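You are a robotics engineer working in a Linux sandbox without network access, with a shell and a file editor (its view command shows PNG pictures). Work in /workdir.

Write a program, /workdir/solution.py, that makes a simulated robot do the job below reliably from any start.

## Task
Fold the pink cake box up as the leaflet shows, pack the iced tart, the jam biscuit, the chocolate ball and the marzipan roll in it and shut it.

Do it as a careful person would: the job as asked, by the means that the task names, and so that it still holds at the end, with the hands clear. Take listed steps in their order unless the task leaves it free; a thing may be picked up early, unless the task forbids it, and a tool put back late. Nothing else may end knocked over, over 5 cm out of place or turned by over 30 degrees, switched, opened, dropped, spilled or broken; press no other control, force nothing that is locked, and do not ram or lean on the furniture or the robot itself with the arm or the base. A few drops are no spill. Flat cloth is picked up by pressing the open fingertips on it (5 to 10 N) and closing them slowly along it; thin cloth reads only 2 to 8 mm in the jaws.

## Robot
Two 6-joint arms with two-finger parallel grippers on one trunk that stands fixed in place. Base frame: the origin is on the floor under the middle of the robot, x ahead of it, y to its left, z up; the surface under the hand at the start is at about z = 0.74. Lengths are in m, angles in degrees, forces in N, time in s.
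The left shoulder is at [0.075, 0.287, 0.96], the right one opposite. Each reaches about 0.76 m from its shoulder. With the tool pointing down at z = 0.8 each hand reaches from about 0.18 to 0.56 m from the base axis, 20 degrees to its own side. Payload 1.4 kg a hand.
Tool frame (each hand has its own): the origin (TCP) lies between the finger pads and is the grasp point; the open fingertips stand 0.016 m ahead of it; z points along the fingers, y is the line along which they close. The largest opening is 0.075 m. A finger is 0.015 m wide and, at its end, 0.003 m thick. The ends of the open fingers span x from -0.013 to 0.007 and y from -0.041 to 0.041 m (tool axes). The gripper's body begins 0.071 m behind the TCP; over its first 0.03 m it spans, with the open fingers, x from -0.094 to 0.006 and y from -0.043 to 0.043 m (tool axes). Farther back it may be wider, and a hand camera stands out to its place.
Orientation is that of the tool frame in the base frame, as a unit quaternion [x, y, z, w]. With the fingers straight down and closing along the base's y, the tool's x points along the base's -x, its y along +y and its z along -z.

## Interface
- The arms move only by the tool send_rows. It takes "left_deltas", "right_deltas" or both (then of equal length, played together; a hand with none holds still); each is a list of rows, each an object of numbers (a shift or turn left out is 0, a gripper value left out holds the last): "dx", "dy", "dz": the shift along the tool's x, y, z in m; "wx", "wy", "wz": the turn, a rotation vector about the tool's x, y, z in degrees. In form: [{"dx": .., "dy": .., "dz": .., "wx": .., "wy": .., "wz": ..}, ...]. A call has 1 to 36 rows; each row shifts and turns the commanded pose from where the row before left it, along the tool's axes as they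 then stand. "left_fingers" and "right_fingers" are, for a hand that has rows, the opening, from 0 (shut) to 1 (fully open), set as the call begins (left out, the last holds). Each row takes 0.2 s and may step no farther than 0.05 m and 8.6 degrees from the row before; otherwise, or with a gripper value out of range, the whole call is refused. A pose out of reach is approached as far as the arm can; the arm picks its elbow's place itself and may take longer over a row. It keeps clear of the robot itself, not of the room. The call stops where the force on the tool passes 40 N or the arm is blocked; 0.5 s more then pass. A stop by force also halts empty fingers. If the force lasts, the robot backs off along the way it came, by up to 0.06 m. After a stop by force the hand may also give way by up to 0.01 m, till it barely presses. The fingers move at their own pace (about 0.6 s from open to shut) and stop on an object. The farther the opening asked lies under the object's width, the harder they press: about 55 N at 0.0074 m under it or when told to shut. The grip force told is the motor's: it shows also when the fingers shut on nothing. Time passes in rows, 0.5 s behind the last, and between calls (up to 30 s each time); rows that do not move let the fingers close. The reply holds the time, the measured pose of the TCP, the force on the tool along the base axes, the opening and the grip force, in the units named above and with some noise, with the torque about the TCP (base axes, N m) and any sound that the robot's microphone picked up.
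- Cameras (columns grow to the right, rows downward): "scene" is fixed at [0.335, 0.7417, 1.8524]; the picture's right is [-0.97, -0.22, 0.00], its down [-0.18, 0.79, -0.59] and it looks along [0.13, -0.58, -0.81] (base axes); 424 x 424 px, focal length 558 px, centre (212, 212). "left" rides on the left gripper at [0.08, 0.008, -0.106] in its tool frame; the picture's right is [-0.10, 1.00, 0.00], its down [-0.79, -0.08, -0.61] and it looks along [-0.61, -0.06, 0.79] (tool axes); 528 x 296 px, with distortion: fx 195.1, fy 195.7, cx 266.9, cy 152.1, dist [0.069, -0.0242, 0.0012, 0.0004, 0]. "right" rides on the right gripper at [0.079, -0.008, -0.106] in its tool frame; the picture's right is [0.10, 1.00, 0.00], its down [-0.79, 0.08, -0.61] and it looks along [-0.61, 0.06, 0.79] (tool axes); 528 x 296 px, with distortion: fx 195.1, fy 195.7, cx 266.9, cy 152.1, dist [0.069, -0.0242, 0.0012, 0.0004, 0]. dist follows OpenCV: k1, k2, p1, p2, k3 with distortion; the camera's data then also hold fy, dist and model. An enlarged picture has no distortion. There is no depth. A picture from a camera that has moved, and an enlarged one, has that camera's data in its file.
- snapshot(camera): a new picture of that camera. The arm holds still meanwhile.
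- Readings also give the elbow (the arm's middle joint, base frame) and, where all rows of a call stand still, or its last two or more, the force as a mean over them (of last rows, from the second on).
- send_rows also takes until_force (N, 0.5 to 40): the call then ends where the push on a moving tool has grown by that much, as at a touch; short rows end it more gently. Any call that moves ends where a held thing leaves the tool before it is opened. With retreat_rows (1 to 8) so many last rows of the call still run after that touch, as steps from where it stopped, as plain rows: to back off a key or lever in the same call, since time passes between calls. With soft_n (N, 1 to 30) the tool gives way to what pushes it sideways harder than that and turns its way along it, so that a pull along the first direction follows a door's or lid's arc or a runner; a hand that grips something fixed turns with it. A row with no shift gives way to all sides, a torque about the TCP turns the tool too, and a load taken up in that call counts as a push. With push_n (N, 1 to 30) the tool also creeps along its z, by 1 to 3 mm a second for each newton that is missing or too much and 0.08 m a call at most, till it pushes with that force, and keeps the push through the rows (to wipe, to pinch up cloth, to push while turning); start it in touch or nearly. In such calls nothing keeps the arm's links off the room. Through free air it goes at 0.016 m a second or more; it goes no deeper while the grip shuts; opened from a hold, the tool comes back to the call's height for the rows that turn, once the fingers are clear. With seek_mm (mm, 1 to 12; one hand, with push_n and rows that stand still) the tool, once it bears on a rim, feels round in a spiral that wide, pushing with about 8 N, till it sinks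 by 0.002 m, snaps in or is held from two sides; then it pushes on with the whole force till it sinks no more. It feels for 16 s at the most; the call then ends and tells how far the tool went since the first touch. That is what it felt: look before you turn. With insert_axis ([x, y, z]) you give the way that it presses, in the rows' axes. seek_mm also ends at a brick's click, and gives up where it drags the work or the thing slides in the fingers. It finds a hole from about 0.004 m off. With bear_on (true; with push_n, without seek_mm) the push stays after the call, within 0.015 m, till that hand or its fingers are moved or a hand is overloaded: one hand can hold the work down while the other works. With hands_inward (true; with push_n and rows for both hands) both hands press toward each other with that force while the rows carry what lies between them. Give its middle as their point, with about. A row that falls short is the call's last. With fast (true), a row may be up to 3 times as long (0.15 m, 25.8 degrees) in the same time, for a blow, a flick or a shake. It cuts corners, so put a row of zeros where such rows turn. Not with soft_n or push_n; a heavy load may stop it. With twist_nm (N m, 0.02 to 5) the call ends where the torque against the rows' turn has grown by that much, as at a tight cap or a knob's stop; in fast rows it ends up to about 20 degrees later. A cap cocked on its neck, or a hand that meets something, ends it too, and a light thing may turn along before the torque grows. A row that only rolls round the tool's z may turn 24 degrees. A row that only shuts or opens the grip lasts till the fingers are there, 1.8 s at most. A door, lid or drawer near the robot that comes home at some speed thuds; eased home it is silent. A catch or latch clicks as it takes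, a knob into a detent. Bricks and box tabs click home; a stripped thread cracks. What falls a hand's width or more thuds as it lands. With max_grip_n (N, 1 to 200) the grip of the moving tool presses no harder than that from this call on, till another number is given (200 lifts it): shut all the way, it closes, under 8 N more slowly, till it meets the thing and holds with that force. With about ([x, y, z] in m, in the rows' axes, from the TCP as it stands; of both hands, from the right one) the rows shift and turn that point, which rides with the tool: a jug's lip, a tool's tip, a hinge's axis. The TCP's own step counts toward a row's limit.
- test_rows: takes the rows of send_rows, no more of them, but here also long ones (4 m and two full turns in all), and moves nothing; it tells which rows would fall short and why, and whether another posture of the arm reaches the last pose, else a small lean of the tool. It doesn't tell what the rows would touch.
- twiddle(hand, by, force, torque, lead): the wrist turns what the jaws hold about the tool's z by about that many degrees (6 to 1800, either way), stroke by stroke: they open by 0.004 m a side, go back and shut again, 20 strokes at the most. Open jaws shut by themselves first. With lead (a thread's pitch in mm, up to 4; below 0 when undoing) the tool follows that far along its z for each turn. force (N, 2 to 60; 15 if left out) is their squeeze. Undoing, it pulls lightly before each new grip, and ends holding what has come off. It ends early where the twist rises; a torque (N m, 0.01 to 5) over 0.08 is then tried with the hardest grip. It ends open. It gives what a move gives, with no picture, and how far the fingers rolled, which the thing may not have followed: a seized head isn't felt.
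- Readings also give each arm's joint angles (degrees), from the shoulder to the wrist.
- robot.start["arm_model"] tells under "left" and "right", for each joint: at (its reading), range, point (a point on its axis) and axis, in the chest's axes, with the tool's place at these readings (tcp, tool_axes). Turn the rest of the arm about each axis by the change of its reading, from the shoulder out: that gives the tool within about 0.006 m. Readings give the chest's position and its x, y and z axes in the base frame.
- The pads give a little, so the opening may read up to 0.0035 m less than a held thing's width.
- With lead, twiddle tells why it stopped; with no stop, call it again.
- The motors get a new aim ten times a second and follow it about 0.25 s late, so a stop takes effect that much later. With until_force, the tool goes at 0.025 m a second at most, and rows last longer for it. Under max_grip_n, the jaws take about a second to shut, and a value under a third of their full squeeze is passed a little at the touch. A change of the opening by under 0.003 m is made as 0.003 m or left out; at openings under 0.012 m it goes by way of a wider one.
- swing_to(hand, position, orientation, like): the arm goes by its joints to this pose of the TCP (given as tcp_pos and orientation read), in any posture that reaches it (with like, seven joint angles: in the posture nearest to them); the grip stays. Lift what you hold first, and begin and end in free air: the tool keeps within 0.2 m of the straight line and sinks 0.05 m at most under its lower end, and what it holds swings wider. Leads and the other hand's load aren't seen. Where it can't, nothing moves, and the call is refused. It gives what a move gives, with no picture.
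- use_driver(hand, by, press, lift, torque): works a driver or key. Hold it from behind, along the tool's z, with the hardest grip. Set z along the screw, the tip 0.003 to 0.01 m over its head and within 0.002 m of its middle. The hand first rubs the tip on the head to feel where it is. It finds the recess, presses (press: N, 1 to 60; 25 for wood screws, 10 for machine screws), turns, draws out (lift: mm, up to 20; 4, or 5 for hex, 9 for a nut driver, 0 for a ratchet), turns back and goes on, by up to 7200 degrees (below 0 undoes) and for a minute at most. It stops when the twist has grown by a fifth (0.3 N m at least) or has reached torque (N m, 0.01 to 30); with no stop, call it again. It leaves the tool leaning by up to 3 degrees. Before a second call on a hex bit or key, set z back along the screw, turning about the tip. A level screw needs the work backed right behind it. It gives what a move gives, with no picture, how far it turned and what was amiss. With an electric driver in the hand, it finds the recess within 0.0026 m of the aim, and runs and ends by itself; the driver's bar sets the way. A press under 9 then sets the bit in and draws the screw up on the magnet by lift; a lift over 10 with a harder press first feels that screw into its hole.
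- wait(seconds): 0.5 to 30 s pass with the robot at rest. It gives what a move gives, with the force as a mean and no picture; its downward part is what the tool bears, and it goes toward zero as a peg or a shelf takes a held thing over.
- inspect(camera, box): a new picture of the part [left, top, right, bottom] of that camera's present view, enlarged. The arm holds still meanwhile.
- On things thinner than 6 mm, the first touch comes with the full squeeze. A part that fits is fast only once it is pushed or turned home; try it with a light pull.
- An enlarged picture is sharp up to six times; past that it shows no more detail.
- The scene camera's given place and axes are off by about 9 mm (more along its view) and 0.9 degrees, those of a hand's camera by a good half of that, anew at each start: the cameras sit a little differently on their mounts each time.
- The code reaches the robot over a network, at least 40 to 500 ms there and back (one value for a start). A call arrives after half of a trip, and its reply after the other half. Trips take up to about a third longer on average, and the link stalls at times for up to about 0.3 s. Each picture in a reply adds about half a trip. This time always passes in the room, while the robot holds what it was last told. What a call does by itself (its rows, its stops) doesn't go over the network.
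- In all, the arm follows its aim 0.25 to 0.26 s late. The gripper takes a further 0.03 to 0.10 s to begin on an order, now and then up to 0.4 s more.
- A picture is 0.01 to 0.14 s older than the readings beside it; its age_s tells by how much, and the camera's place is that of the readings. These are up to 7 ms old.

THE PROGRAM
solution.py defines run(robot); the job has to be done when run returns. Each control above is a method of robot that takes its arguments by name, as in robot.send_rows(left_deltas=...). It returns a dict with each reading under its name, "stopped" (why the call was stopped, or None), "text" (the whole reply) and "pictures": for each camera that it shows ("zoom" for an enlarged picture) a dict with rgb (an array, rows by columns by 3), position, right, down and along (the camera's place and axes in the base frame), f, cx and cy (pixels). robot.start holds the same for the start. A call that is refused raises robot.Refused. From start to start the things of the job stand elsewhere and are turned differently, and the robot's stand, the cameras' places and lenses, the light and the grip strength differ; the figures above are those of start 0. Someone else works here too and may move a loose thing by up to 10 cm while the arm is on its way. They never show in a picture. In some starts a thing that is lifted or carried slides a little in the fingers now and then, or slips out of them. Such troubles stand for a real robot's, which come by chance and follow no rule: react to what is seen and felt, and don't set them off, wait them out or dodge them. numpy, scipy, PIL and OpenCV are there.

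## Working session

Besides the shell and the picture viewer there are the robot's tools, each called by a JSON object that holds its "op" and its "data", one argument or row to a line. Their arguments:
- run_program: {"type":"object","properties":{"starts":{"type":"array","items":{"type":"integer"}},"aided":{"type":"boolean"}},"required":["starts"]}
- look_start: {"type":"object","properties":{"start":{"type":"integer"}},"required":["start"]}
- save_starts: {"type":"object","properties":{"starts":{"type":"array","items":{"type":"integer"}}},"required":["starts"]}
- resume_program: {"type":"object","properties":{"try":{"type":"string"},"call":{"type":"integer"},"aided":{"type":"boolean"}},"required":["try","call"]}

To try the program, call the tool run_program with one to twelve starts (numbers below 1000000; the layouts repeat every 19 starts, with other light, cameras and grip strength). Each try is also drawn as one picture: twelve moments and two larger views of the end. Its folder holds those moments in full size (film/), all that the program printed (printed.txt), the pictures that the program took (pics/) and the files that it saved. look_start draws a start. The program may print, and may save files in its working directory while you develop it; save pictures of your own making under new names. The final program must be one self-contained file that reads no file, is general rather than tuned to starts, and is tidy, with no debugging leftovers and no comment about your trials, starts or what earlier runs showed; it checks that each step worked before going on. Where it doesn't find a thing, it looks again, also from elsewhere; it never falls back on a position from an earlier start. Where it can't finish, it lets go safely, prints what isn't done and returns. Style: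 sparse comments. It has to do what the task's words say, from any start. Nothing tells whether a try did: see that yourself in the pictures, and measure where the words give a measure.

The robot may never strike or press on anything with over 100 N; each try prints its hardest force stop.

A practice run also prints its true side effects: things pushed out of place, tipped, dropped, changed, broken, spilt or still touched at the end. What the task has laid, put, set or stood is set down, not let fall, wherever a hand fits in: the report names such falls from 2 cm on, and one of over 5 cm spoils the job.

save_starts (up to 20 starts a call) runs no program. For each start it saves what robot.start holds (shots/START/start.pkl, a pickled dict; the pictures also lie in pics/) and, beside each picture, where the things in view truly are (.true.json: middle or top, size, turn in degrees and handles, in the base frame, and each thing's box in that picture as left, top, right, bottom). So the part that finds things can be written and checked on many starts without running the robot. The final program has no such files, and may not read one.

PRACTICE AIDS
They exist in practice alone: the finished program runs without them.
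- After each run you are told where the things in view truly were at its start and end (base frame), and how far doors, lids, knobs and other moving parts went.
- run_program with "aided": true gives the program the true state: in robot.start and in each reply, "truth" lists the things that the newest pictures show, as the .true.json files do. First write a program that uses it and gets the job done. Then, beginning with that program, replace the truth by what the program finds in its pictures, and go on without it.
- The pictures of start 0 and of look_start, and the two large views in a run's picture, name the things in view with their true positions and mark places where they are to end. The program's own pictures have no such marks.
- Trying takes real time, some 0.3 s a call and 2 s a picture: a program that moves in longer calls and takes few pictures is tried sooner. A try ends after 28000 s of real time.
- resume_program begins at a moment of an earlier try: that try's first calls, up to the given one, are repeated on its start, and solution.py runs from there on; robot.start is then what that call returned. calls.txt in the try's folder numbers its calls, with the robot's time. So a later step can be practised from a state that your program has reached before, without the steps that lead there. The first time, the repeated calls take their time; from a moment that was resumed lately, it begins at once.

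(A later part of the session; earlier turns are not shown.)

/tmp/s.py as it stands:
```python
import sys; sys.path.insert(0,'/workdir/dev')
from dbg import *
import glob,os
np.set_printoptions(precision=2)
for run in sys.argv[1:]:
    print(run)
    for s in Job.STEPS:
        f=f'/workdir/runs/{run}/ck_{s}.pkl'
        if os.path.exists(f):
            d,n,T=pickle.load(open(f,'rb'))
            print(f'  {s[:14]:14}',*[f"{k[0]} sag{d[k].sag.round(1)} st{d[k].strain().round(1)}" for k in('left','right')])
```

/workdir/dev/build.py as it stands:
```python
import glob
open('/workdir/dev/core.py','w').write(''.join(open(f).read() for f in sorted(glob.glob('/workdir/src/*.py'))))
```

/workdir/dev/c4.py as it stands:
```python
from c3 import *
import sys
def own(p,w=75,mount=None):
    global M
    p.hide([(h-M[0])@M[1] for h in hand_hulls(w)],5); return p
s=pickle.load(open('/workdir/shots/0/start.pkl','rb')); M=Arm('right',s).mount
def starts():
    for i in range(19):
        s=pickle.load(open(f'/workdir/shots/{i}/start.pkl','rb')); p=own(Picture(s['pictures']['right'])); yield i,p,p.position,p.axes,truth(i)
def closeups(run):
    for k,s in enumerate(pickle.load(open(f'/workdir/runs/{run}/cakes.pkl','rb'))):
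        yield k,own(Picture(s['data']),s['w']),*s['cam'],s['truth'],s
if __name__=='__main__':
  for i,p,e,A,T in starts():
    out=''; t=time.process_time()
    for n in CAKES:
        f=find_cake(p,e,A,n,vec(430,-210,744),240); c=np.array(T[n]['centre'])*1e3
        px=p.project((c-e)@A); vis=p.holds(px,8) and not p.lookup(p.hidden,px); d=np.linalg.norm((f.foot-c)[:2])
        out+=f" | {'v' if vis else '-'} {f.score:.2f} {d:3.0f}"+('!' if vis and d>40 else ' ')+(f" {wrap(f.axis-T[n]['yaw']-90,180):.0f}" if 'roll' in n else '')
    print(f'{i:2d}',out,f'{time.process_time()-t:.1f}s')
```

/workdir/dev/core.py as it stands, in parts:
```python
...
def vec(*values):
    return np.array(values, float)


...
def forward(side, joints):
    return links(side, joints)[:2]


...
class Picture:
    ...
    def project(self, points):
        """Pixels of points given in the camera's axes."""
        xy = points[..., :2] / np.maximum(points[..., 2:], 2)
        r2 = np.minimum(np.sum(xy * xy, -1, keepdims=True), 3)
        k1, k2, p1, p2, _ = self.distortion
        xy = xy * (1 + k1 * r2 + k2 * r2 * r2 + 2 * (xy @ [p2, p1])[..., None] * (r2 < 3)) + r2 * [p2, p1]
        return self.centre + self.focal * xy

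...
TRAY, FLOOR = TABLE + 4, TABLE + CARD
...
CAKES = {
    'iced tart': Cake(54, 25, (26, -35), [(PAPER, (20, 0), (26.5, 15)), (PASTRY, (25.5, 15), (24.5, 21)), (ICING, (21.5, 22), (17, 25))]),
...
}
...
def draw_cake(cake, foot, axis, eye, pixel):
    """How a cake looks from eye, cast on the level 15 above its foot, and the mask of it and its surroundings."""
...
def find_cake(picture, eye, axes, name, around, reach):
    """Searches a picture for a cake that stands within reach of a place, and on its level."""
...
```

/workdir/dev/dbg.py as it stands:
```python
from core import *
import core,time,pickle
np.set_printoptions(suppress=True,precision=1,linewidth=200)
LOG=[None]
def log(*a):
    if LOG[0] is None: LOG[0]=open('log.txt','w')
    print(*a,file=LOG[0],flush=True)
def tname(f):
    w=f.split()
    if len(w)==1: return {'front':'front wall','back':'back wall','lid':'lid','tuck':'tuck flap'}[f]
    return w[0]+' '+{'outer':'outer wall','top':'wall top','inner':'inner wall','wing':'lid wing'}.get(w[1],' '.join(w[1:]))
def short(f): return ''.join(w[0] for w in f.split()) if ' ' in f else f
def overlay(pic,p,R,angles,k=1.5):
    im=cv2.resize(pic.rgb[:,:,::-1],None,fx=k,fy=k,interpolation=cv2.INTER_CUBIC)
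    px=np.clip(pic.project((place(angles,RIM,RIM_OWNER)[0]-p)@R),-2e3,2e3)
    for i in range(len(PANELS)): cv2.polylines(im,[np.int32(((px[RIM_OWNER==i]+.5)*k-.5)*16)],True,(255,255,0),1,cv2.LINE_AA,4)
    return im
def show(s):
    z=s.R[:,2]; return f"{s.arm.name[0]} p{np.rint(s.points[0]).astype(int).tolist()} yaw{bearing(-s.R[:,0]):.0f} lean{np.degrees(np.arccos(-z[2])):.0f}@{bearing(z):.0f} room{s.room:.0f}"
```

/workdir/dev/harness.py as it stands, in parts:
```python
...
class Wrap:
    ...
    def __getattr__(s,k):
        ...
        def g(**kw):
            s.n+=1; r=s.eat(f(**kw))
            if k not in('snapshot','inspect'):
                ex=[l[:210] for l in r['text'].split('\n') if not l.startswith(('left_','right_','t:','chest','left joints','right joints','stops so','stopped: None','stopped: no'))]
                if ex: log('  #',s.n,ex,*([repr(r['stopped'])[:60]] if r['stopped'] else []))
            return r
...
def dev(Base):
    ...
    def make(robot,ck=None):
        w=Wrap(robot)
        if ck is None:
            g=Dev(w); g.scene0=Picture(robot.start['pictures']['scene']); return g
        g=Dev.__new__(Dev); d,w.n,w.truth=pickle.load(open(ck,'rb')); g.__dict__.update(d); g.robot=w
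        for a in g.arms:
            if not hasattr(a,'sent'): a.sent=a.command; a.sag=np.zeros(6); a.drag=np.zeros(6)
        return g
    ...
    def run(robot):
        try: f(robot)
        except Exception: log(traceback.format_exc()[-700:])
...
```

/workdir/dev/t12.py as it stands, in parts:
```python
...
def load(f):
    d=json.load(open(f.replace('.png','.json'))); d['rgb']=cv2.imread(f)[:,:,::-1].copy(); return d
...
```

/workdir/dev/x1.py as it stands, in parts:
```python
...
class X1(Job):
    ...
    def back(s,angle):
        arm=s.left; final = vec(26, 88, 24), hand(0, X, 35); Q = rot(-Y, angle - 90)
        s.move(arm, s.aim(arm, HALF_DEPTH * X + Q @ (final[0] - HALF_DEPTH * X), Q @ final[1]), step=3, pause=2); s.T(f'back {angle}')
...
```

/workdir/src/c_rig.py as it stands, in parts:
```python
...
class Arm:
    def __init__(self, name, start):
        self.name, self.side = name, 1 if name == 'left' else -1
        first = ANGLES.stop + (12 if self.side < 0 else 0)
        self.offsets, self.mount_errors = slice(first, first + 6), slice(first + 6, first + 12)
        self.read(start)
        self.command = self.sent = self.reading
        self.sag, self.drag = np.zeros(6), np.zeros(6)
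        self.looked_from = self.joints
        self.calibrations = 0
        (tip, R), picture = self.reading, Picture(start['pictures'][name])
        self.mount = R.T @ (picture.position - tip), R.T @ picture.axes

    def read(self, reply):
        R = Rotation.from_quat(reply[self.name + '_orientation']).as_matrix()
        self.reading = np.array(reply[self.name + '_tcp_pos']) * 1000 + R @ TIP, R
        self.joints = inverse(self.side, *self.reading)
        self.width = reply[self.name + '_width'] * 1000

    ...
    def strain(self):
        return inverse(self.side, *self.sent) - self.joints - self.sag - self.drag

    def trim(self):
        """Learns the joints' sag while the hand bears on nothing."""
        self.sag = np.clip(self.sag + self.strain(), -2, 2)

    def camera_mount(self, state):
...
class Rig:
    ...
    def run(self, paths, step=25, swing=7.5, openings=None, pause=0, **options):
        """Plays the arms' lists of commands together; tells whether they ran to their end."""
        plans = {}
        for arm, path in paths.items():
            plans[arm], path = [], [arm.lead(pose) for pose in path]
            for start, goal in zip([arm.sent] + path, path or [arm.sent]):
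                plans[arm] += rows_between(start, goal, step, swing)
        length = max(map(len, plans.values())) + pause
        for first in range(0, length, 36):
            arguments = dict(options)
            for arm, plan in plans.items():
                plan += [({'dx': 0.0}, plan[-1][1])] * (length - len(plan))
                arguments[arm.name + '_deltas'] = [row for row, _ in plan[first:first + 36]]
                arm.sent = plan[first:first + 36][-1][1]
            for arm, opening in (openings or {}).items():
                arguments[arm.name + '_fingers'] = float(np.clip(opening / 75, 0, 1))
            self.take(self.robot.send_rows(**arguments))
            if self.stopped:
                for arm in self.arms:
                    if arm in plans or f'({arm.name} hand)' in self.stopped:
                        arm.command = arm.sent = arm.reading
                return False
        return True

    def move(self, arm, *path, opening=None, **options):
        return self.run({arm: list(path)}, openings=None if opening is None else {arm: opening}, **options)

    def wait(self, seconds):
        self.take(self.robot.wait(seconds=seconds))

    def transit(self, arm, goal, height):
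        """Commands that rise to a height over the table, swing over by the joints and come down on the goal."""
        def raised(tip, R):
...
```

```bash
cd /workdir; cp -r src bak/src_080; python3 - <<'EOF'
import re
p='src/c_rig.py'; s=open(p).read()
s=s.replace("""        self.command = self.sent = self.reading
        self.sag, self.drag = np.zeros(6), np.zeros(6)
""","""        self.command = self.sent = self.reading
        self.sag, self.drag, self.adrift = np.zeros(6), np.zeros(6), False
""")
s=s.replace('''        """Learns the joints' sag while the hand bears on nothing."""
        self.sag = np.clip(self.sag + self.strain(), -2, 2)
''','''        """Learns the joints' sag while the hand bears on nothing, or after a stop where the robot's own command lies."""
        self.sag = self.sag + self.strain()
        if self.adrift or np.abs(self.sag).max() > 2.5:
            self.command, self.sent = self.reading, forward(self.side, self.joints + self.drag)
            self.sag, self.adrift = np.zeros(6), False

    def halt(self):
        self.command = self.sent = self.reading
        self.adrift = True
''')
s=s.replace('''            if self.stopped:
                for arm in self.arms:
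                    if arm in plans or f'({arm.name} hand)' in self.stopped:
                        arm.command = arm.sent = arm.reading
                return False
        return True
''','''            if self.stopped:
                self.recover(plans)
                return False
        return True

    def recover(self, movers):
        """A stop takes the push off both hands; the one that only held something gets its push back."""
        reason = self.stopped
        holders = {arm: [arm.command] for arm in self.arms if arm not in movers and arm.name not in reason}
        for arm in movers if reason == 'out of reach' else self.arms:
            arm.halt()
        if reason != 'out of reach' and any(np.linalg.norm(path[0][0] - arm.reading[0]) > 12 for arm, path in holders.items()):
            self.run(holders, step=12)
        self.stopped = reason
''')
open(p,'w').write(s)
p='dev/harness.py'; s=open(p).read()
s=s.replace("""                if ex: log(""","""                if max(s.F.values())>28: log('  F',s.n,{k[0]:np.round(r[k+'_ft_force']).astype(int).tolist() for k in s.F if s.F[k]>28},[f.name for f in traceback.extract_stack()[-6:-2] if f.name not in('move','go','run')][-1:])
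                if ex: log(""")
s=s.replace("""            if not hasattr(a,'sent'): a.sent=a.command; a.sag=np.zeros(6); a.drag=np.zeros(6)""","""            if not hasattr(a,'adrift'): a.adrift=True""")
open(p,'w').write(s)
EOF
python3 dev/build.py; sed -n '/ck pack/,$p' runs/078_start9/log.txt | sed -E 's/(front|[lr][fb]e|[lr][oti])=[-0-9]*\([-0-9]*\) //g' | cut -c1-190
```

```text
== ck pack call 484 t 964.0
486 971s hover l [111.8 156.1  90.4] f [0.2 0.6 0. ] w75 | lid=-52(-51) lw=27(29) | [344 140  38]  [339 141  38]
489 975s clamped l [104.5  71.1  89.8] f [ 0.8  0.1 -1.3] w1 | lid=-51(-51) | [344 139  38]  [339 141  38]
  look#492 r ok=True shift 17 n202 sp0.000 bare0.09 su5 0.1s
494 987s hover r [  19.5 -150.3  159.9] f [-0. -0. -0.] w74 | lid=-7(-7) | [351 143  14]  [351 142  13]
498 993s gripped r [ 72.9 -48.1 186.4] f [ 0.4 -0.1  0.1] w1 | lid=-7(-7) | [351 143  13]  [351 142  13]
500 998s swung r [ 73.2 -52.1 161.4] f [ 0.2  1.8 -0.1] w1 | lid=-20(-7) tuck=104(-0) | [357 141  13]  [351 142  13]
502 1006s held r [ 73.1 -52.  161.5] f [ 0.4  1.7 -0. ] w1 | lid=-20(-7) tuck=104(-0) | [357 141  13]  [351 142  13]
507 1014s rest r [  17.9 -109.3  201.4] f [ 0.5  0.5 -0.2] w75 | lid=-6(-5) tuck=60(60) | [356 141  13]  [351 142  13]
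509 1019s hover r [  60.7 -151.9  144.6] f [-0. -0. -0.] w75 | lid=-6(-6) tuck=60(60) | [356 141  13]  [353 139  12]
513 1024s goal 24 lag 3 dr 3 push [0.  0.  0.5] r [  61.9 -115.9  122.7] f [-0.2  1.2 -0.5] w0 | lid=-6(-6) tuck=60(60) rw=16(-0) | [355 141  12]  [353 139  12]
515 1026s goal 45 lag 5 dr 2 push [0.  0.2 1.1] r [  48.7 -110.   124.3] f [ 0.6  2.8 -1. ] w0 | lid=-6(-6) tuck=60(60) rw=35(-0) | [355 142  12]  [353 139  12]
517 1028s goal 65 lag -4 dr 0 push [0.  0.4 1.8] r [ 39.  -97.8 125.4] f [ 0.6  2.2 -1. ] w0 | lid=-6(-6) tuck=60(60) rw=57(-0) | [355 142  13]  [353 139  12]
519 1030s goal 89 lag -4 dr -2 push [0.  0.4 2.1] r [ 36.6 -86.2 129.1] f [ 1.2  2.9 -1.5] w0 | lid=-6(-6) tuck=60(60) rw=77(-0) | [355 142  13]  [353 139  12]
521 1032s goal 107 lag -4 dr -3 push [0.  0.3 2. ] r [ 37.4 -76.7 130.1] f [ 2.4  3.4 -1.9] w0 | lid=-6(-6) tuck=60(60) rw=96(-0) | [354 142  13]  [353 139  12]
523 1034s goal 126 lag -6 dr -5 push [0.  0.  1.8] r [ 42.8 -68.4 128.3] f [ 0.6  1.4 -0.4] w0 | lid=-6(-6) tuck=60(60) rw=119(-0) | [354 141  13]  [353 139  12]
525 1035s goal 147 lag -7 dr 0 push [ 0.  -0.4  1.5] r [ 47.1 -57.  127.4] f [ 1.6  1.2 -0.7] w0 | lid=-6(-6) tuck=60(60) rw=146(-0) | [354 141  13]  [353 139  12]
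527 1043s held r [ 47.4 -57.  127.4] f [ 1.5  1.  -0.7] w0 | lid=-6(-6) tuck=60(60) rw=147(-0) | [354 141  13]  [353 139  12]
533 1050s rest r [   3.  -137.5  155.2] f [0. 0. 0.] w75 | lid=-8(-8) tuck=60(60) rw=87(93) | [359 140  12]  [356 138  11]
== ck crease_lid call 533 t 1050.1
536 1057s hover r [  9.5   4.5 214.9] f [-0. -0.  0.] w75 | lid=13(18) tuck=60(61) rw=87(93) | [363 138  12]  [358 131  10]
538 1059s above r [ 18.6  -6.  181.7] f [-0.4 -0.5  0.8] w40 | lid=13(18) tuck=60(61) rw=87(93) | [363 138  12]  [358 131  10]
540 1061s down 33 r [ 23.6  -8.9 165.8] f [-0.2  0.1 -0.6] w40 | lid=13(18) tuck=77(61) rw=87(93) | [363 138  12]  [358 131  10]
542 1063s down 18 r [ 26.1  -9.2 152. ] f [ 0.1  0.6 -1.6] w40 | lid=13(18) tuck=103(61) rw=87(93) | [363 138  12]  [358 131  10]
544 1065s down 3 r [ 23.9 -10.2 131.2] f [ 0.4 -0.  -0.7] w40 | lid=13(18) tuck=127(61) rw=87(93) | [363 138  12]  [358 131  10]
546 1067s squeezed r [ 28.6  -9.6 132.3] f [-0.   0.1 -0.4] w17 | lid=13(18) tuck=149(150) rw=87(93) | [362 138  11]  [358 131  10]
== ck hand_over_lid call 549 t 1073.6
  look#551 l ok=True shift 12 n121 sp0.000 bare0.26 su3 0.1s lw=11(-0)
551 1076s hover l [ 73.7 143.1 158.2] f [-0.  0.  0.] w75 | lid=-7(-0) tuck=150(150) lw=11(-0) rw=87(93) | [362 138  11]  [358 142  10]
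555 1082s goal 24 lag -4 dr 1 push [0.  0.  0.5] l [ 56.8 110.4 122.6] f [-0.7  1.   0.6] w0 | lid=-7(-0) tuck=154(150) lw=23(-0) rw=87(93) | [362 138  11]  [358 142  10]
557 1084s goal 48 lag 0 dr -0 push [ 0.  -0.1  0.9] l [ 46.8 105.  125.2] f [-1.2  0.2  0.3] w0 | lid=-7(-0) tuck=155(150) lw=38(-0) rw=87(93) | [362 137  11]  [358 142  10]
559 1086s goal 71 lag -0 dr -4 push [ 0.  -0.1  1.4] l [ 40.2  95.7 125.5] f [-0.9 -0.9  0.1] w0 | lid=-7(-0) tuck=157(150) lw=56(-0) rw=87(93) | [361 135  13]  [358 142  10]
561 1087s goal 95 lag -3 dr -7 push [0.  0.2 1.9] l [ 36.8  82.6 126.8] f [-0.6 -1.2 -0.2] w0 | tuck=157(150) lw=33(-0) rw=87(93) | [368 122  21]  [358 142  10]
563 1089s goal 106 lag -6 dr -5 push [0.  0.8 1.7] l [ 37.7  76.3 127.3] f [-1.8 -0.2  0.2] w0 | tuck=159(150) lw=27(-0) rw=87(93) | [372 120  24]  [358 142  10]
565 1094s guided l [-2.6 74.1 79.9] f [-3.3  3.  -0.3] w0 | lid=52(54) tuck=156(150) lw=7(-0) rw=88(93) | [361 133  25]  [358 142  10]
568 1099s lowered r [-27.6  -6.   90.8] f [ 0.  0. -0.] w17 | lid=52(58) tuck=155(150) lw=8(87) rw=88(93) | [419 121  22]  [420 130  22]
  look#570 l ok=True shift 4 n172 sp0.014 bare0.07 su18 0.1s lw=8(87)
570 1105s hover l [  5.8  55.6 164.7] f [-0. -0. -0.] w75 | back=91(92) lid=52(50) tuck=155(150) lw=8(87) rw=88(94) | [420 121  22]  [420 129  22]
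572 1108s low r [-32.9  -4.8  73.4] f [ 1.7  0.8 -1.9] w17 | lid=64(70) tuck=154(150) lw=-1(87) rw=88(94) | [423 122  22]  [420 129  22]
574 1110s on lid l [-13.5  56.1  76.3] f [ 0.2 -0.3 -2.4] w0 | lid=74(70) tuck=152(150) lw=-10(87) rw=88(94) | [424 121  22]  [420 129  22]
576 1112s opened r [-38.3  -8.4  62.1] f [ 0.5 -0.3  1.2] w27 | lid=74(70) tuck=140(150) lw=-10(87) rw=88(94) | [425 121  22]  [420 129  22]
578 1114s out 12 r [-47.8 -12.   63.2] f [2.  1.3 0.4] w27 | lid=76(71) tuck=126(150) lw=-11(87) rw=88(94) | [426 121  23]  [420 129  22]
580 1116s out 24 r [-55.7 -11.8  69.8] f [0.3 0.3 1.2] w27 | lid=77(73) tuck=107(150) lw=-12(87) rw=88(94) | [427 121  23]  [420 129  22]
582 1118s out 40 r [-65.3  -9.8  84.9] f [-0.1  0.4  0.4] w27 | lid=80(75) tuck=98(150) lw=-15(87) rw=88(94) | [427 121  24]  [420 129  22]
584 1120s right off r [-63.9  -9.9 117.7] f [0.3 0.7 0.2] w27 | back=92(92) lid=80(75) tuck=98(150) lw=-15(87) rw=88(94) | [427 121  24]  [420 129  22]
586 1122s 85 l [-15.3  54.7  56.9] f [ 0.1 -0.4 -1.9] w0 | back=91(92) lid=89(75) tuck=95(150) lw=-22(87) | [427 121  24]  [420 129  22]
588 1124s 90 l [-15.6  55.1  55.1] f [ 0.7 -1.5 -9.4] w0 | back=91(92) lid=89(75) tuck=95(150) lw=-29(87) | [427 121  24]  [420 129  22]
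590 1134s held l [-15.4  55.3  54.8] f [ 0.6 -1.5 -9.2] w0 | back=91(92) lid=89(75) tuck=95(150) lw=-32(87) | [427 121  24]  [420 129  22]
592 1139s up l [ 0.6 53.8 98.4] f [ 0.1 -0.1 -0.3] w0 | back=91(92) lid=68(75) tuck=102(150) lw=-6(87) rw=88(94) | [427 121  24]  [420 129  22]
  look#595 l ok=False shift 0 n165 sp0.090 bare0.18 su22 0.7s lid=68(91) lw=-6(89)
Traceback (most recent call last):
  File "/workdir/dev/harness.py", line 92, in drive
    try: getattr(g,step)()
         ~~~~~~~~~~~~~~~^^
  File "/workdir/dev/core.py", line 1692, in close_lid
    self.peer(self.left, vec(-60, 60, 170), hand(0))
    ~~~~~~~~~^^^^^^^^^^^^^^^^^^^^^^^^^^^^^^^^^^^^^^^
  File "/workdir/dev/core.py", line 846, in peer
    raise Failure('the box is lost from sight')
core.Failure: the box is lost from sight
```

```bash
cd /workdir; cat mont.py; ls runs/078_start9/ov | tail -22 | tr '\n' ' '; python3 - <<'EOF'
import cv2,numpy as np
d='/workdir/runs/078_start9/ov/'
ims=[cv2.imread(d+f'{n}.jpg') for n in (551,570)]
cv2.imwrite('/workdir/m.png',np.vstack(ims))
EOF
```

```text
import sys, cv2, numpy as np
def mont(files, out, cols=3, scale=1.0, label=True):
    ims=[cv2.imread(f) for f in files]
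    ims=[cv2.resize(i,None,fx=scale,fy=scale,interpolation=cv2.INTER_CUBIC if scale>1 else cv2.INTER_AREA) for i in ims]
    h=max(i.shape[0] for i in ims); w=max(i.shape[1] for i in ims)
    rows=(len(ims)+cols-1)//cols
    M=np.zeros((rows*h,cols*w,3),np.uint8)
    for k,i in enumerate(ims):
        r,c=divmod(k,cols); M[r*h:r*h+i.shape[0],c*w:c*w+i.shape[1]]=i
        if label:
            t='/'.join(files[k].split('/')[-3:]).replace('pics/','').replace('.png','')
            cv2.putText(M,t[-28:],(c*w+3,r*h+12),0,0.4,(0,0,0),3); cv2.putText(M,t[-28:],(c*w+3,r*h+12),0,0.4,(0,255,255),1)
    cv2.imwrite(out,M)
if __name__=='__main__':
    mont(sys.argv[4:],sys.argv[1],int(sys.argv[2]),float(sys.argv[3]))
455.pkl 475.jpg 475.pkl 486.jpg 486.pkl 492.jpg 492.pkl 494.jpg 494.pkl 509.jpg 509.pkl 533.jpg 533.pkl 536.jpg 536.pkl 551.jpg 551.pkl 570.jpg 570.pkl 595.jpg 595.pkl 596z.jpg 
```

View /workdir/m.png

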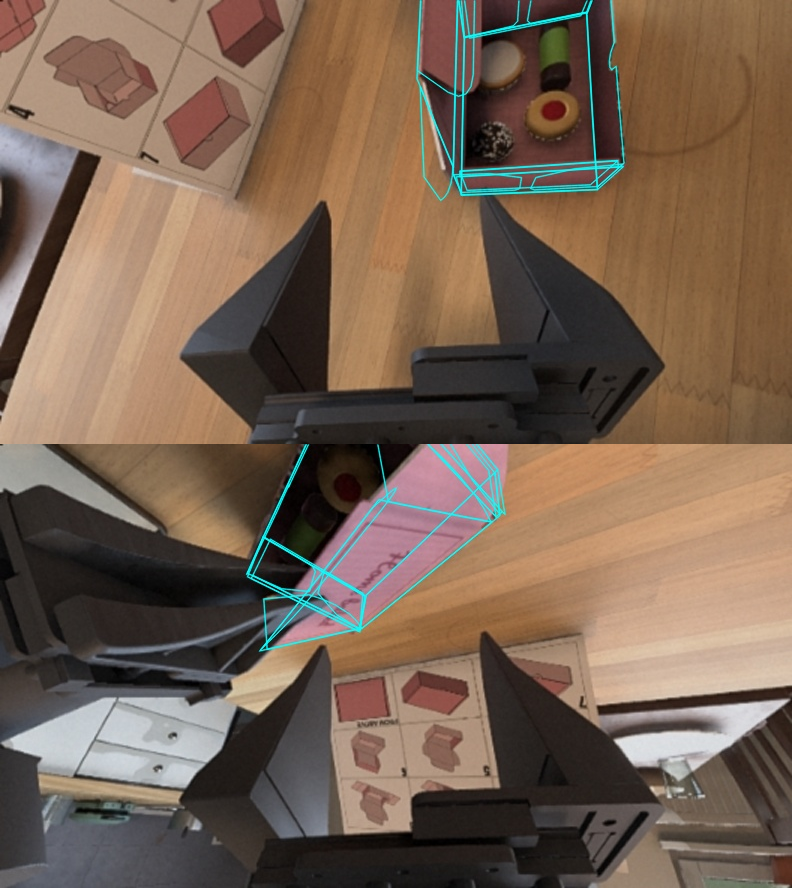

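```bash
cd /workdir; sed -n 150,252p src/b_vision.py; cat dev/c7.py; sed -n '/ck set_box/,$p' runs/078_start2/log.txt | cut -c1-150 | head; python3 /tmp/s.py 078_start2 | tail -2
```

```text
        J = np.array([(misfit(change + 0.01 * e) - error) / 0.01 for e in np.eye(len(prior))]).T
        error, origin = error - J @ change, change
        for k in range(10):
            weights = 0.4 / (1 + ((error + J @ change) / max(0.8, span / 3 * 0.75 ** k)) ** 2)
            information = J.T @ (J * weights[:, None]) + prior
            change = -np.linalg.solve(information, J.T @ (weights * error))
        inliers = int(np.sum(np.abs(misfit(change)) < 1.3))
        if span <= 6 and np.abs(J @ (change - origin)).max() < 0.5:
            break
    return change, np.linalg.inv(information), inliers


def search_box(views, angles, centre, reach, yaws):
    """The box poses (x, y, yaw) around centre that best cover the pink in views of (picture, position, axes)."""
    points = place(angles, FACE, FACE_OWNER)[0]
    shifts = np.mgrid[-reach:reach + 1:12, -reach:reach + 1:12, 0:1].reshape(3, -1).T + vec(*centre[:2], TABLE)
    best = []
    for yaw in yaws:
        score = 0
        for picture, position, axes in views:
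            worth = cv2.GaussianBlur(np.where(picture.evidence < 0, -2, picture.evidence).astype(np.float32), (0, 0), 3)
            seen = np.float32((shifts - position) @ axes)[:, None] + np.float32(points @ rot(Z, yaw).T @ axes)
            score = score + picture.lookup(worth, picture.project(seen)).sum(1)
        best.append((score.max(), *shifts[score.argmax(), :2], yaw))
    best = np.array(best)
    peaks = (best[:, 0] >= np.roll(best[:, 0], 1)) & (best[:, 0] >= np.roll(best[:, 0], -1))
    return best[peaks][np.argsort(-best[peaks, 0])][:3, 1:]


# ---------------------------------------------------------------- the cakes

# Colours as yellowness, redness and lightness against the tray's.
PAPER, ICING, PASTRY, DOUGH, JAM, SPRINKLED, DIPPED, MARZIPAN = np.array([
    [0.08, 0.05, -0.25], [-0.12, -0.04, 0.08], [0.35, 0.2, -0.1], [0.31, 0.1, -0.08],
    [0.05, 0.55, -0.18], [-0.03, 0.03, -0.32], [0, 0.07, -0.4], [0.4, -0.28, -0.17]])
TRAY, FLOOR = TABLE + 4, TABLE + CARD
GROUNDS = {TRAY: O, TABLE: vec(0.22, 0.15, -0.06), FLOOR: vec(-0.05, 0.4, -0.2)}
# A cake's shape is a pile of (colour, rings as radius and place along its axis); the roll lies on its side.
Cake = namedtuple('Cake', 'width height spot shape')
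CAKES = {
    'iced tart': Cake(54, 25, (26, -35), [(PAPER, (20, 0), (26.5, 15)), (PASTRY, (25.5, 15), (24.5, 21)), (ICING, (21.5, 22), (17, 25))]),
    'jam biscuit': Cake(48, 24, (-21, 24), [(PAPER, (18, 0), (23.5, 11)), (DOUGH, (22.5, 11), (21.5, 17), (15, 23)), (JAM, (9.5, 24))]),
    'chocolate ball': Cake(42, 30, (26, 43), [(PAPER, (14, 0), (20.5, 14)), (SPRINKLED, (19.5, 14), (17, 23), (9, 30))]),
    'marzipan roll': Cake(26, 25, (-25, -41), [(DIPPED, (13, -33), (13, -20)), (MARZIPAN, (12.5, -20), (12.5, 20)), (DIPPED, (13, 20), (13, 33))]),
}
RING = np.array([heading(angle) for angle in range(0, 360, 15)])
Find = namedtuple('Find', 'score foot axis')


def draw_cake(cake, foot, axis, eye, pixel):
    """How a cake looks from eye, cast on the level 15 above its foot, and the mask of it and its surroundings."""
    half, centre = int(64 / pixel), foot + 15 * Z
    mask = np.zeros((2 * half + 1, 2 * half + 1), np.uint8)
    image = np.float32(mask[..., None] + GROUNDS[foot[2]])
    base, R = foot, np.eye(3)
    if axis is not None:
        base, R = foot + cake.height / 2 * Z, rot(Z, axis + 180 * (heading(axis) @ (eye - foot) < 0)) @ rot(Y, 90)
    for colour, *rings in cake.shape:
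        points = base + np.vstack([radius * RING + along * Z for radius, along in rings]) @ R.T - eye
        cast = eye + points * (centre[2] - eye[2]) / points[:, 2:] - centre
        outline = cv2.convexHull(np.int32(16 * (half + cast[:, 1::-1] / pixel)))
        cv2.fillConvexPoly(image, outline, colour.tolist(), shift=4)
        cv2.fillConvexPoly(mask, outline, 1, shift=4)
    blur = np.hypot(np.linalg.norm(eye - foot) / 170, 1.5) / pixel
    return cv2.GaussianBlur(image, (0, 0), blur), cv2.distanceTransform(1 - mask, cv2.DIST_L2, 3) < 8 / pixel


def match_cake(colours, picture, eye, axes, cake, foot, turns, reach, pixel):
    """The best place for a cake within a square around foot."""
    n = int(reach / pixel) + int(64 / pixel)
    grid = np.mgrid[-n:n + 1, -n:n + 1, 0:1][..., 0].transpose(1, 2, 0) * pixel + foot + 15 * Z
    pixels = np.float32(picture.project((grid - eye) @ axes))
    seen = np.float32(picture.lookup(1 - picture.hidden, pixels))
    if seen.mean() < 0.1:
        return Find(0, foot, None)
    patch = cv2.GaussianBlur(cv2.remap(colours, pixels, None, cv2.INTER_LINEAR), (0, 0), 1.5 / pixel) * seen[..., None]
    power, finds = np.sum(patch ** 2, 2), []
    slide = lambda image, kernel: cv2.matchTemplate(image, np.float32(kernel), cv2.TM_CCORR)
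    for axis in turns:
        drawing, mask = draw_cake(cake, foot, axis, eye, pixel)
        drawing = (drawing - drawing[mask].mean(0)) * mask[..., None]
        count = np.maximum(slide(seen, mask), 1)
        means = [slide(patch[..., k], mask) / count for k in range(3)]
        common = slide(patch, drawing) - sum(means[k] * slide(seen, drawing[..., k]) for k in range(3))
        spread, energy = slide(power, mask) - count * sum(mean ** 2 for mean in means), np.sum(drawing ** 2)
        scores = common / np.sqrt(energy * np.maximum(spread, 0.25 * energy))
        best = np.unravel_index(scores.argmax(), scores.shape)
        finds.append(Find(scores[best], foot + np.r_[np.array(best) - int(reach / pixel), 0] * pixel, axis))
    return max(finds, key=attrgetter('score'))


def find_cake(picture, eye, axes, name, around, reach):
    """Searches a picture for a cake that stands within reach of a place, and on its level."""
    cake, lying, logs = CAKES[name], name == 'marzipan roll', np.log(picture.smooth + 8)
    colours = np.float32(logs @ np.array([[0.5, 0.5, -1], [1, -1, 0], [0.16, 0.16, 0.08]]).T)
    match = lambda *arguments: match_cake(colours, picture, eye, axes, cake, *arguments)
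    count = int(np.ceil(reach / 60))
    tiles = (np.arange(count) * 2 + 1 - count) * reach / count
    finds = [match(around + [dx, dy, 0], range(0, 180, 20) if lying else [None], reach / count, 3) for dx, dy in product(tiles, tiles)]
    finds = sorted(finds, key=attrgetter('score'))[-3:]
    for span, step, pixel in ((8, 5, 1.5), (3, 1.5, 0.7)):
        finds = [match(foot, axis + step * np.arange(-2, 3) if lying else [None], span, pixel) for score, foot, axis in finds if score > 0]
    return max(finds, key=attrgetter('score'), default=Find(0, around, None))
from harness import *
import sys
S=pickle.load(open(f'/workdir/runs/{sys.argv[1]}/cakes.pkl','rb')); ns=list(map(int,sys.argv[2:]))
ims=[s['data']['rgb'][:,:,::-1] for s in S if s['n'] in ns]; ims+=[0*ims[0]]*(-len(ims)%3)
cv2.imwrite('../m.png',np.vstack([np.hstack(ims[i:i+3]) for i in range(0,len(ims),3)]))
== ck set_box call 386 t 654.5
 (most recent call last):
  File "/workdir/dev/harness.py", line 92, in drive
    try: getattr(g,step)()
         ~~~~~~~~~~~~~~~^^
  File "/workdir/dev/core.py", line 1672, in pack
    self.pack_cake(name)
    ~~~~~~~~~~~~~~^^^^^^
  File "/workdir/dev/core.py", line 1428, in pack_cake
    self.survey_cakes(name)
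  fold_left_side l sag[ 0.1 -0.3  0.2 -0.1  0.2  0.3] st[-0.   0.1 -0.1 -0.  -0.1 -0. ] r sag[-0.1  0.8 -1.5  0.7  0.2 -0.2] st[ 3.7  2.4 -2.   3.2  6.6  4.3]
  set_box        l sag[-0.3  0.5 -0.1  0.  -0.2  0.2] st[ 0.2 -0.6  0.3 -0.3  0.1 -0.1] r sag[-0.1  0.8 -1.5  0.7  0.2 -0.2] st[ 3.7  2.4 -2.   3.2  6.6  4.3]
```

```bash
cd /workdir/dev; cat c8.py; cat > c9.py <<'EOF'
from harness import *
import sys,glob
for run in sys.argv[1:]:
    S=pickle.load(open(f'/workdir/runs/{run}/cakes.pkl','rb'))
    for s in S:
        if s['by']!='survey_cakes': continue
        pic=Picture(s['data']); eye,axes=s['cam']; out=[]
        for n in CAKES:
            f=find_cake(pic,eye,axes,n,vec(420,s['pose'][0][1]+30,TRAY),270)
            t=s['truth'].get(n); out.append(f"{n[:4]} {f.score:.2f} "+(f"d{np.linalg.norm(f.foot[:2]-np.array(t['centre'][:2])*1e3):.0f}" if t else '--'))
        print(run,s['n'],s['pose'][0].astype(int),*out)
EOF
python3 c9.py 078_start2; python3 - <<'EOF'
import pickle
S=pickle.load(open('/workdir/runs/078_start2/cakes.pkl','rb')); print([s['n'] for s in S])
EOF
python3 c7.py 078_start2 $(python3 -c "
import pickle
print(*[s['n'] for s in pickle.load(open('/workdir/runs/078_start2/cakes.pkl','rb'))])")
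```

```text
from c4 import *
import core
D=[]
for run in('065_start0','066_start0'):
    for k,p,e,A,T,s in closeups(run):
        if s['by']=='recheck': D.append((run,s['n'],p,e,A,T,s))
def show(tag,name,ns):
    o=[]
    for run,n,p,e,A,T,s in D:
        if (run[:3],n) in ns and name in T:
            c=np.array(T[name]['centre'])*1e3; f=find_cake(p,e,A,name,vec(*c[:2],744 if c[1]<0 else 741.5),25); d=unit((c-e)*[1,1,0]); o.append(f'{np.degrees(np.arctan2(np.linalg.norm((c-e)[:2]),e[2]-c[2])):.0f}deg {f.score:.2f} {(f.foot-c)@d:.1f}')
    print(tag,' | '.join(o))
show('tart','iced tart',[('065',n) for n in(334,336,340,354)])
ns=[('065',n) for n in(410,412,416,420,422,426)]+[('066',372)]
B=CAKES['jam biscuit']
for jam in (1,0.6,0.3):
    CAKES['jam biscuit']=B._replace(shape=B.shape[:2]+[(DOUGH+jam*(JAM-DOUGH),(9.5,24))]); show(f'jam{jam}','jam biscuit',ns)
CAKES['jam biscuit']=B._replace(shape=B.shape[:2]+[(vec(0,0.5,-0.15),(9.5,24))]); show('jamblue','jam biscuit',ns)
CAKES['jam biscuit']=B._replace(shape=B.shape[:2]+[(vec(-0.15,0.4,-0.1),(9.5,24))]); show('jamblue2','jam biscuit',ns)
show('ball','chocolate ball',[('066',n) for n in(374,376,392,394)])
078_start2 388 [ 421 -239  952] iced 0.61 d15 jam  0.78 d14 choc 0.67 d29 marz 0.77 d17
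078_start2 390 [ 489 -185  933] iced 0.42 d310 jam  0.40 d271 choc 0.71 d26 marz 0.78 d16
078_start2 392 [ 326 -205  946] iced 0.61 d448 jam  0.78 d19 choc 0.74 d35 marz 0.72 d25
078_start2 394 [454 -96 956] iced 0.49 d382 jam  0.38 d278 choc 0.52 d425 marz 0.73 d12
078_start2 396 [ 415 -338  941] iced 0.64 d17 jam  0.77 d16 choc 0.58 d98 marz 0.81 d21
078_start2 398 [385   3 950] iced 0.51 d311 jam  0.47 d296 choc 0.55 d531 marz 0.47 d413
[388, 390, 392, 394, 396, 398]
```

View /workdir/m.png

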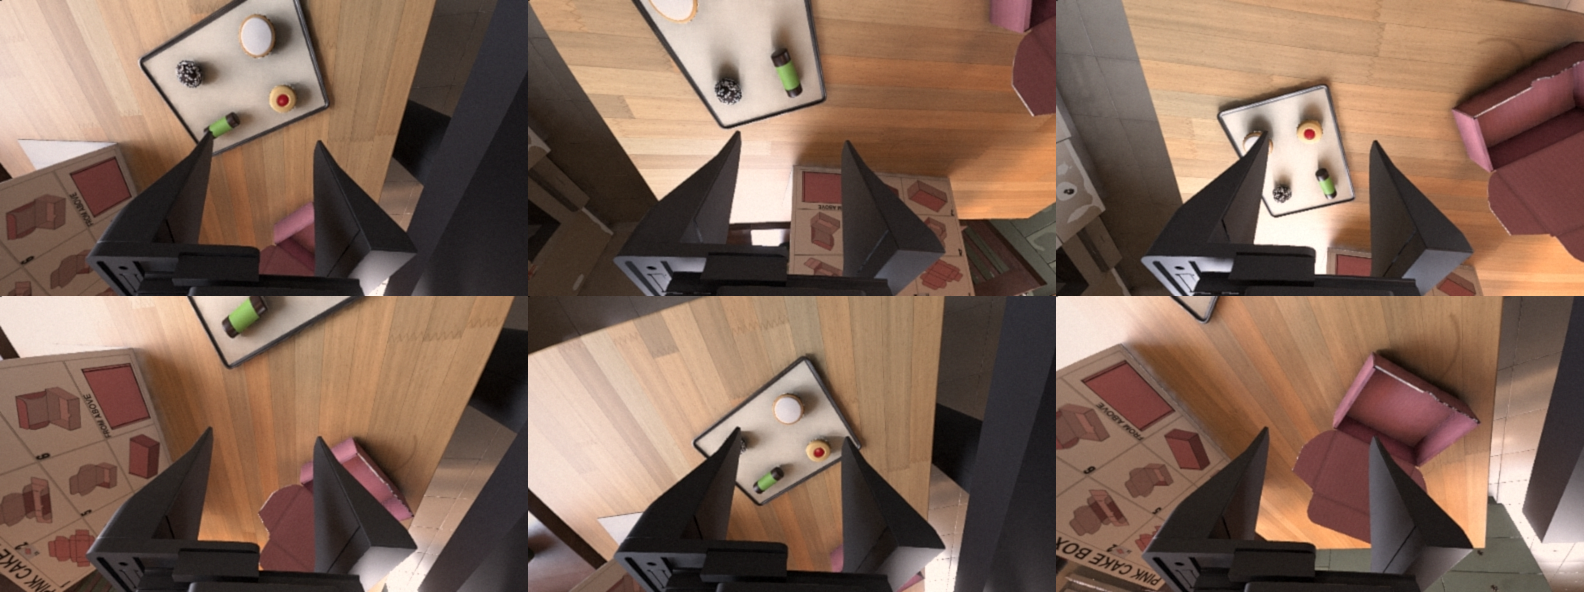

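```bash
cd /workdir/dev; ls -la ../runs/*/cakes.pkl | awk '{print $5,$9}'; cat > c10.py <<'EOF'
from harness import *
import sys,glob,core
np.set_printoptions(precision=2)
def samples(runs,name):
    for run in runs:
        S=pickle.load(open(run,'rb')); out=[]
        for s in S:
            if name not in s['truth'] or s['w']<70: continue
            c=np.array(s['truth'][name]['centre'])*1e3
            if c[1]>20 or s['truth'][name]['tilt']>5: continue
            pic=Picture(s['data']); eye,axes=s['cam']; foot=vec(*c[:2],TRAY)
            px=pic.project((foot+15*Z-eye)@axes)
            if not(25<px[0]<503 and 25<px[1]<271) or pic.hidden[int(px[1])-12:int(px[1])+12,int(px[0])-12:int(px[0])+12].any(): continue
            out.append((run.split('/')[-2],s['n'],pic,eye,axes,foot))
        yield from out[::max(1,len(out)//4)][:4]
if __name__=='__main__':
    runs=sorted(glob.glob('../runs/*/cakes.pkl'))[int(sys.argv[2]):]; name=[n for n in CAKES if n.startswith(sys.argv[1])][0]; cake=CAKES[name]; tiles=[]
    for run,n,pic,eye,axes,foot in samples(runs,name):
        f=find_cake(pic,eye,axes,name,foot,40); pixel=0.7; half=int(64/pixel)
        colours=np.float32(np.log(pic.smooth+8)@np.array([[0.5,0.5,-1],[1,-1,0],[0.16,0.16,0.08]]).T)
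        grid=np.mgrid[-half:half+1,-half:half+1,0:1][...,0].transpose(1,2,0)*pixel+f.foot+15*Z
        px=np.float32(pic.project((grid-eye)@axes)); patch=cv2.GaussianBlur(cv2.remap(colours,px,None,cv2.INTER_LINEAR),(0,0),1.5/pixel)
        k=len(cake.shape); basis=[]
        for i in range(k):
            d,mask=draw_cake(cake._replace(shape=[(np.ones(3)*(j==i),*r[1:]) for j,r in enumerate(cake.shape)]),f.foot,f.axis,eye,pixel); basis.append(d[...,0][mask])
        A=np.c_[np.array(basis).T,np.ones(mask.sum())]; C=np.linalg.lstsq(A,patch[mask],rcond=None)[0]
        print(run[:11],n,f'h{eye[2]-740:.0f} {f.score:.2f} d{np.linalg.norm(f.foot-foot):.0f}',*C[:k])
        d,mask=draw_cake(cake,f.foot,f.axis,eye,pixel); g=C[k]
        tiles.append(np.vstack([cv2.remap(pic.rgb[:,:,::-1],px,None,cv2.INTER_LINEAR),np.uint8(np.clip(128+250*(patch-g),0,255))*mask[...,None],np.uint8(np.clip(128+250*d,0,255))*mask[...,None]]).reshape(3,183,183,3)[:,32:-32,32:-32].reshape(-1,119,3))
    tiles=tiles[::max(1,-(-len(tiles)//24))]; tiles+=[0*tiles[0]]*(-len(tiles)%12)
    cv2.imwrite('../m.png',np.vstack([np.hstack(tiles[i:i+12]) for i in range(0,len(tiles),12)]))
EOF
python3 c10.py iced -6
```

```text
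7524694 ../runs/049_start0/cakes.pkl
7523935 ../runs/064_start0/cakes.pkl
16933968 ../runs/065_start0/cakes.pkl
10819444 ../runs/066_start0/cakes.pkl
9878905 ../runs/067_start0/cakes.pkl
9878905 ../runs/069_start0/cakes.pkl
11289299 ../runs/078_start13/cakes.pkl
2822682 ../runs/078_start2/cakes.pkl
10816268 ../runs/078_start6/cakes.pkl
14580421 ../runs/078_start9/cakes.pkl
067_start0 332 h326 0.83 d7 [ 0.03  0.01 -0.6 ] [ 0.31  0.19 -0.1 ] [-0.11 -0.04  0.1 ]
067_start0 334 h161 0.86 d8 [ 0.02  0.02 -0.48] [ 0.4   0.22 -0.12] [-0.16 -0.07  0.08]
067_start0 336 h136 0.86 d9 [-0.05 -0.02 -0.43] [ 0.42  0.22 -0.14] [-0.15 -0.07  0.09]
069_start0 332 h325 0.82 d7 [ 0.06  0.02 -0.58] [ 0.29  0.17 -0.09] [-0.11 -0.04  0.1 ]
069_start0 334 h161 0.87 d8 [ 0.03  0.02 -0.52] [ 0.41  0.22 -0.12] [-0.16 -0.07  0.07]
069_start0 336 h136 0.86 d9 [-0.04 -0.01 -0.43] [ 0.41  0.22 -0.14] [-0.15 -0.07  0.09]
078_start13 385 h341 0.83 d13 [ 0.1   0.13 -0.82] [ 0.34  0.22 -0.07] [-0.16 -0.1   0.09]
078_start13 404 h170 0.73 d17 [-0.07  0.01 -1.67] [0.42 0.25 0.31] [-0.11 -0.02  0.33]
078_start13 420 h148 0.81 d19 [ 0.07  0.11 -0.61] [ 0.46  0.27 -0.15] [-0.14 -0.03  0.06]
078_start13 442 h299 0.58 d24 [-0.27 -0.12 -0.62] [ 0.21  0.13 -0.51] [-0.04 -0.02  0.66]
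078_start2 388 h340 0.61 d15 [-0.05 -0.04  0.1 ] [ 0.39  0.25 -0.18] [-0.11 -0.04  0.16]
078_start2 392 h338 0.24 d40 [-0.   -0.03 -0.08] [ 0.02  0.01 -0.1 ] [-0.04 -0.04  0.2 ]
078_start2 396 h332 0.64 d16 [ 0.27  0.16 -0.64] [ 0.25  0.16 -0.08] [-0.1  -0.04  0.11]
078_start6 357 h354 0.79 d10 [-0.05 -0.   -0.68] [ 0.24  0.17 -0.05] [-0.13 -0.07  0.12]
078_start6 375 h153 0.65 d14 [-0.34 -0.21 -0.36] [ 0.29  0.16 -0.12] [-0.12 -0.05  0.16]
078_start6 397 h180 0.65 d20 [-0.59 -0.36 -2.6 ] [0.4  0.22 0.56] [-0.07 -0.03  0.53]
078_start6 423 h348 0.67 d35 [ 0.08 -0.01 -0.25] [ 0.38  0.22 -0.1 ] [-0.08 -0.05  0.21]
078_start9 361 h334 0.68 d14 [-0.29 -0.18 -0.02] [0.22 0.12 0.  ] [-0.13 -0.05  0.14]
078_start9 363 h222 0.73 d13 [ 0.38  0.21 -0.6 ] [ 0.26  0.16 -0.05] [-0.13 -0.05  0.11]
078_start9 365 h194 0.72 d12 [ 0.65  0.35 -0.6 ] [ 0.22  0.14 -0.05] [-0.14 -0.06  0.07]
078_start9 380 h233 0.73 d13 [ 0.3   0.17 -0.44] [ 0.26  0.16 -0.01] [-0.13 -0.04  0.13]
```

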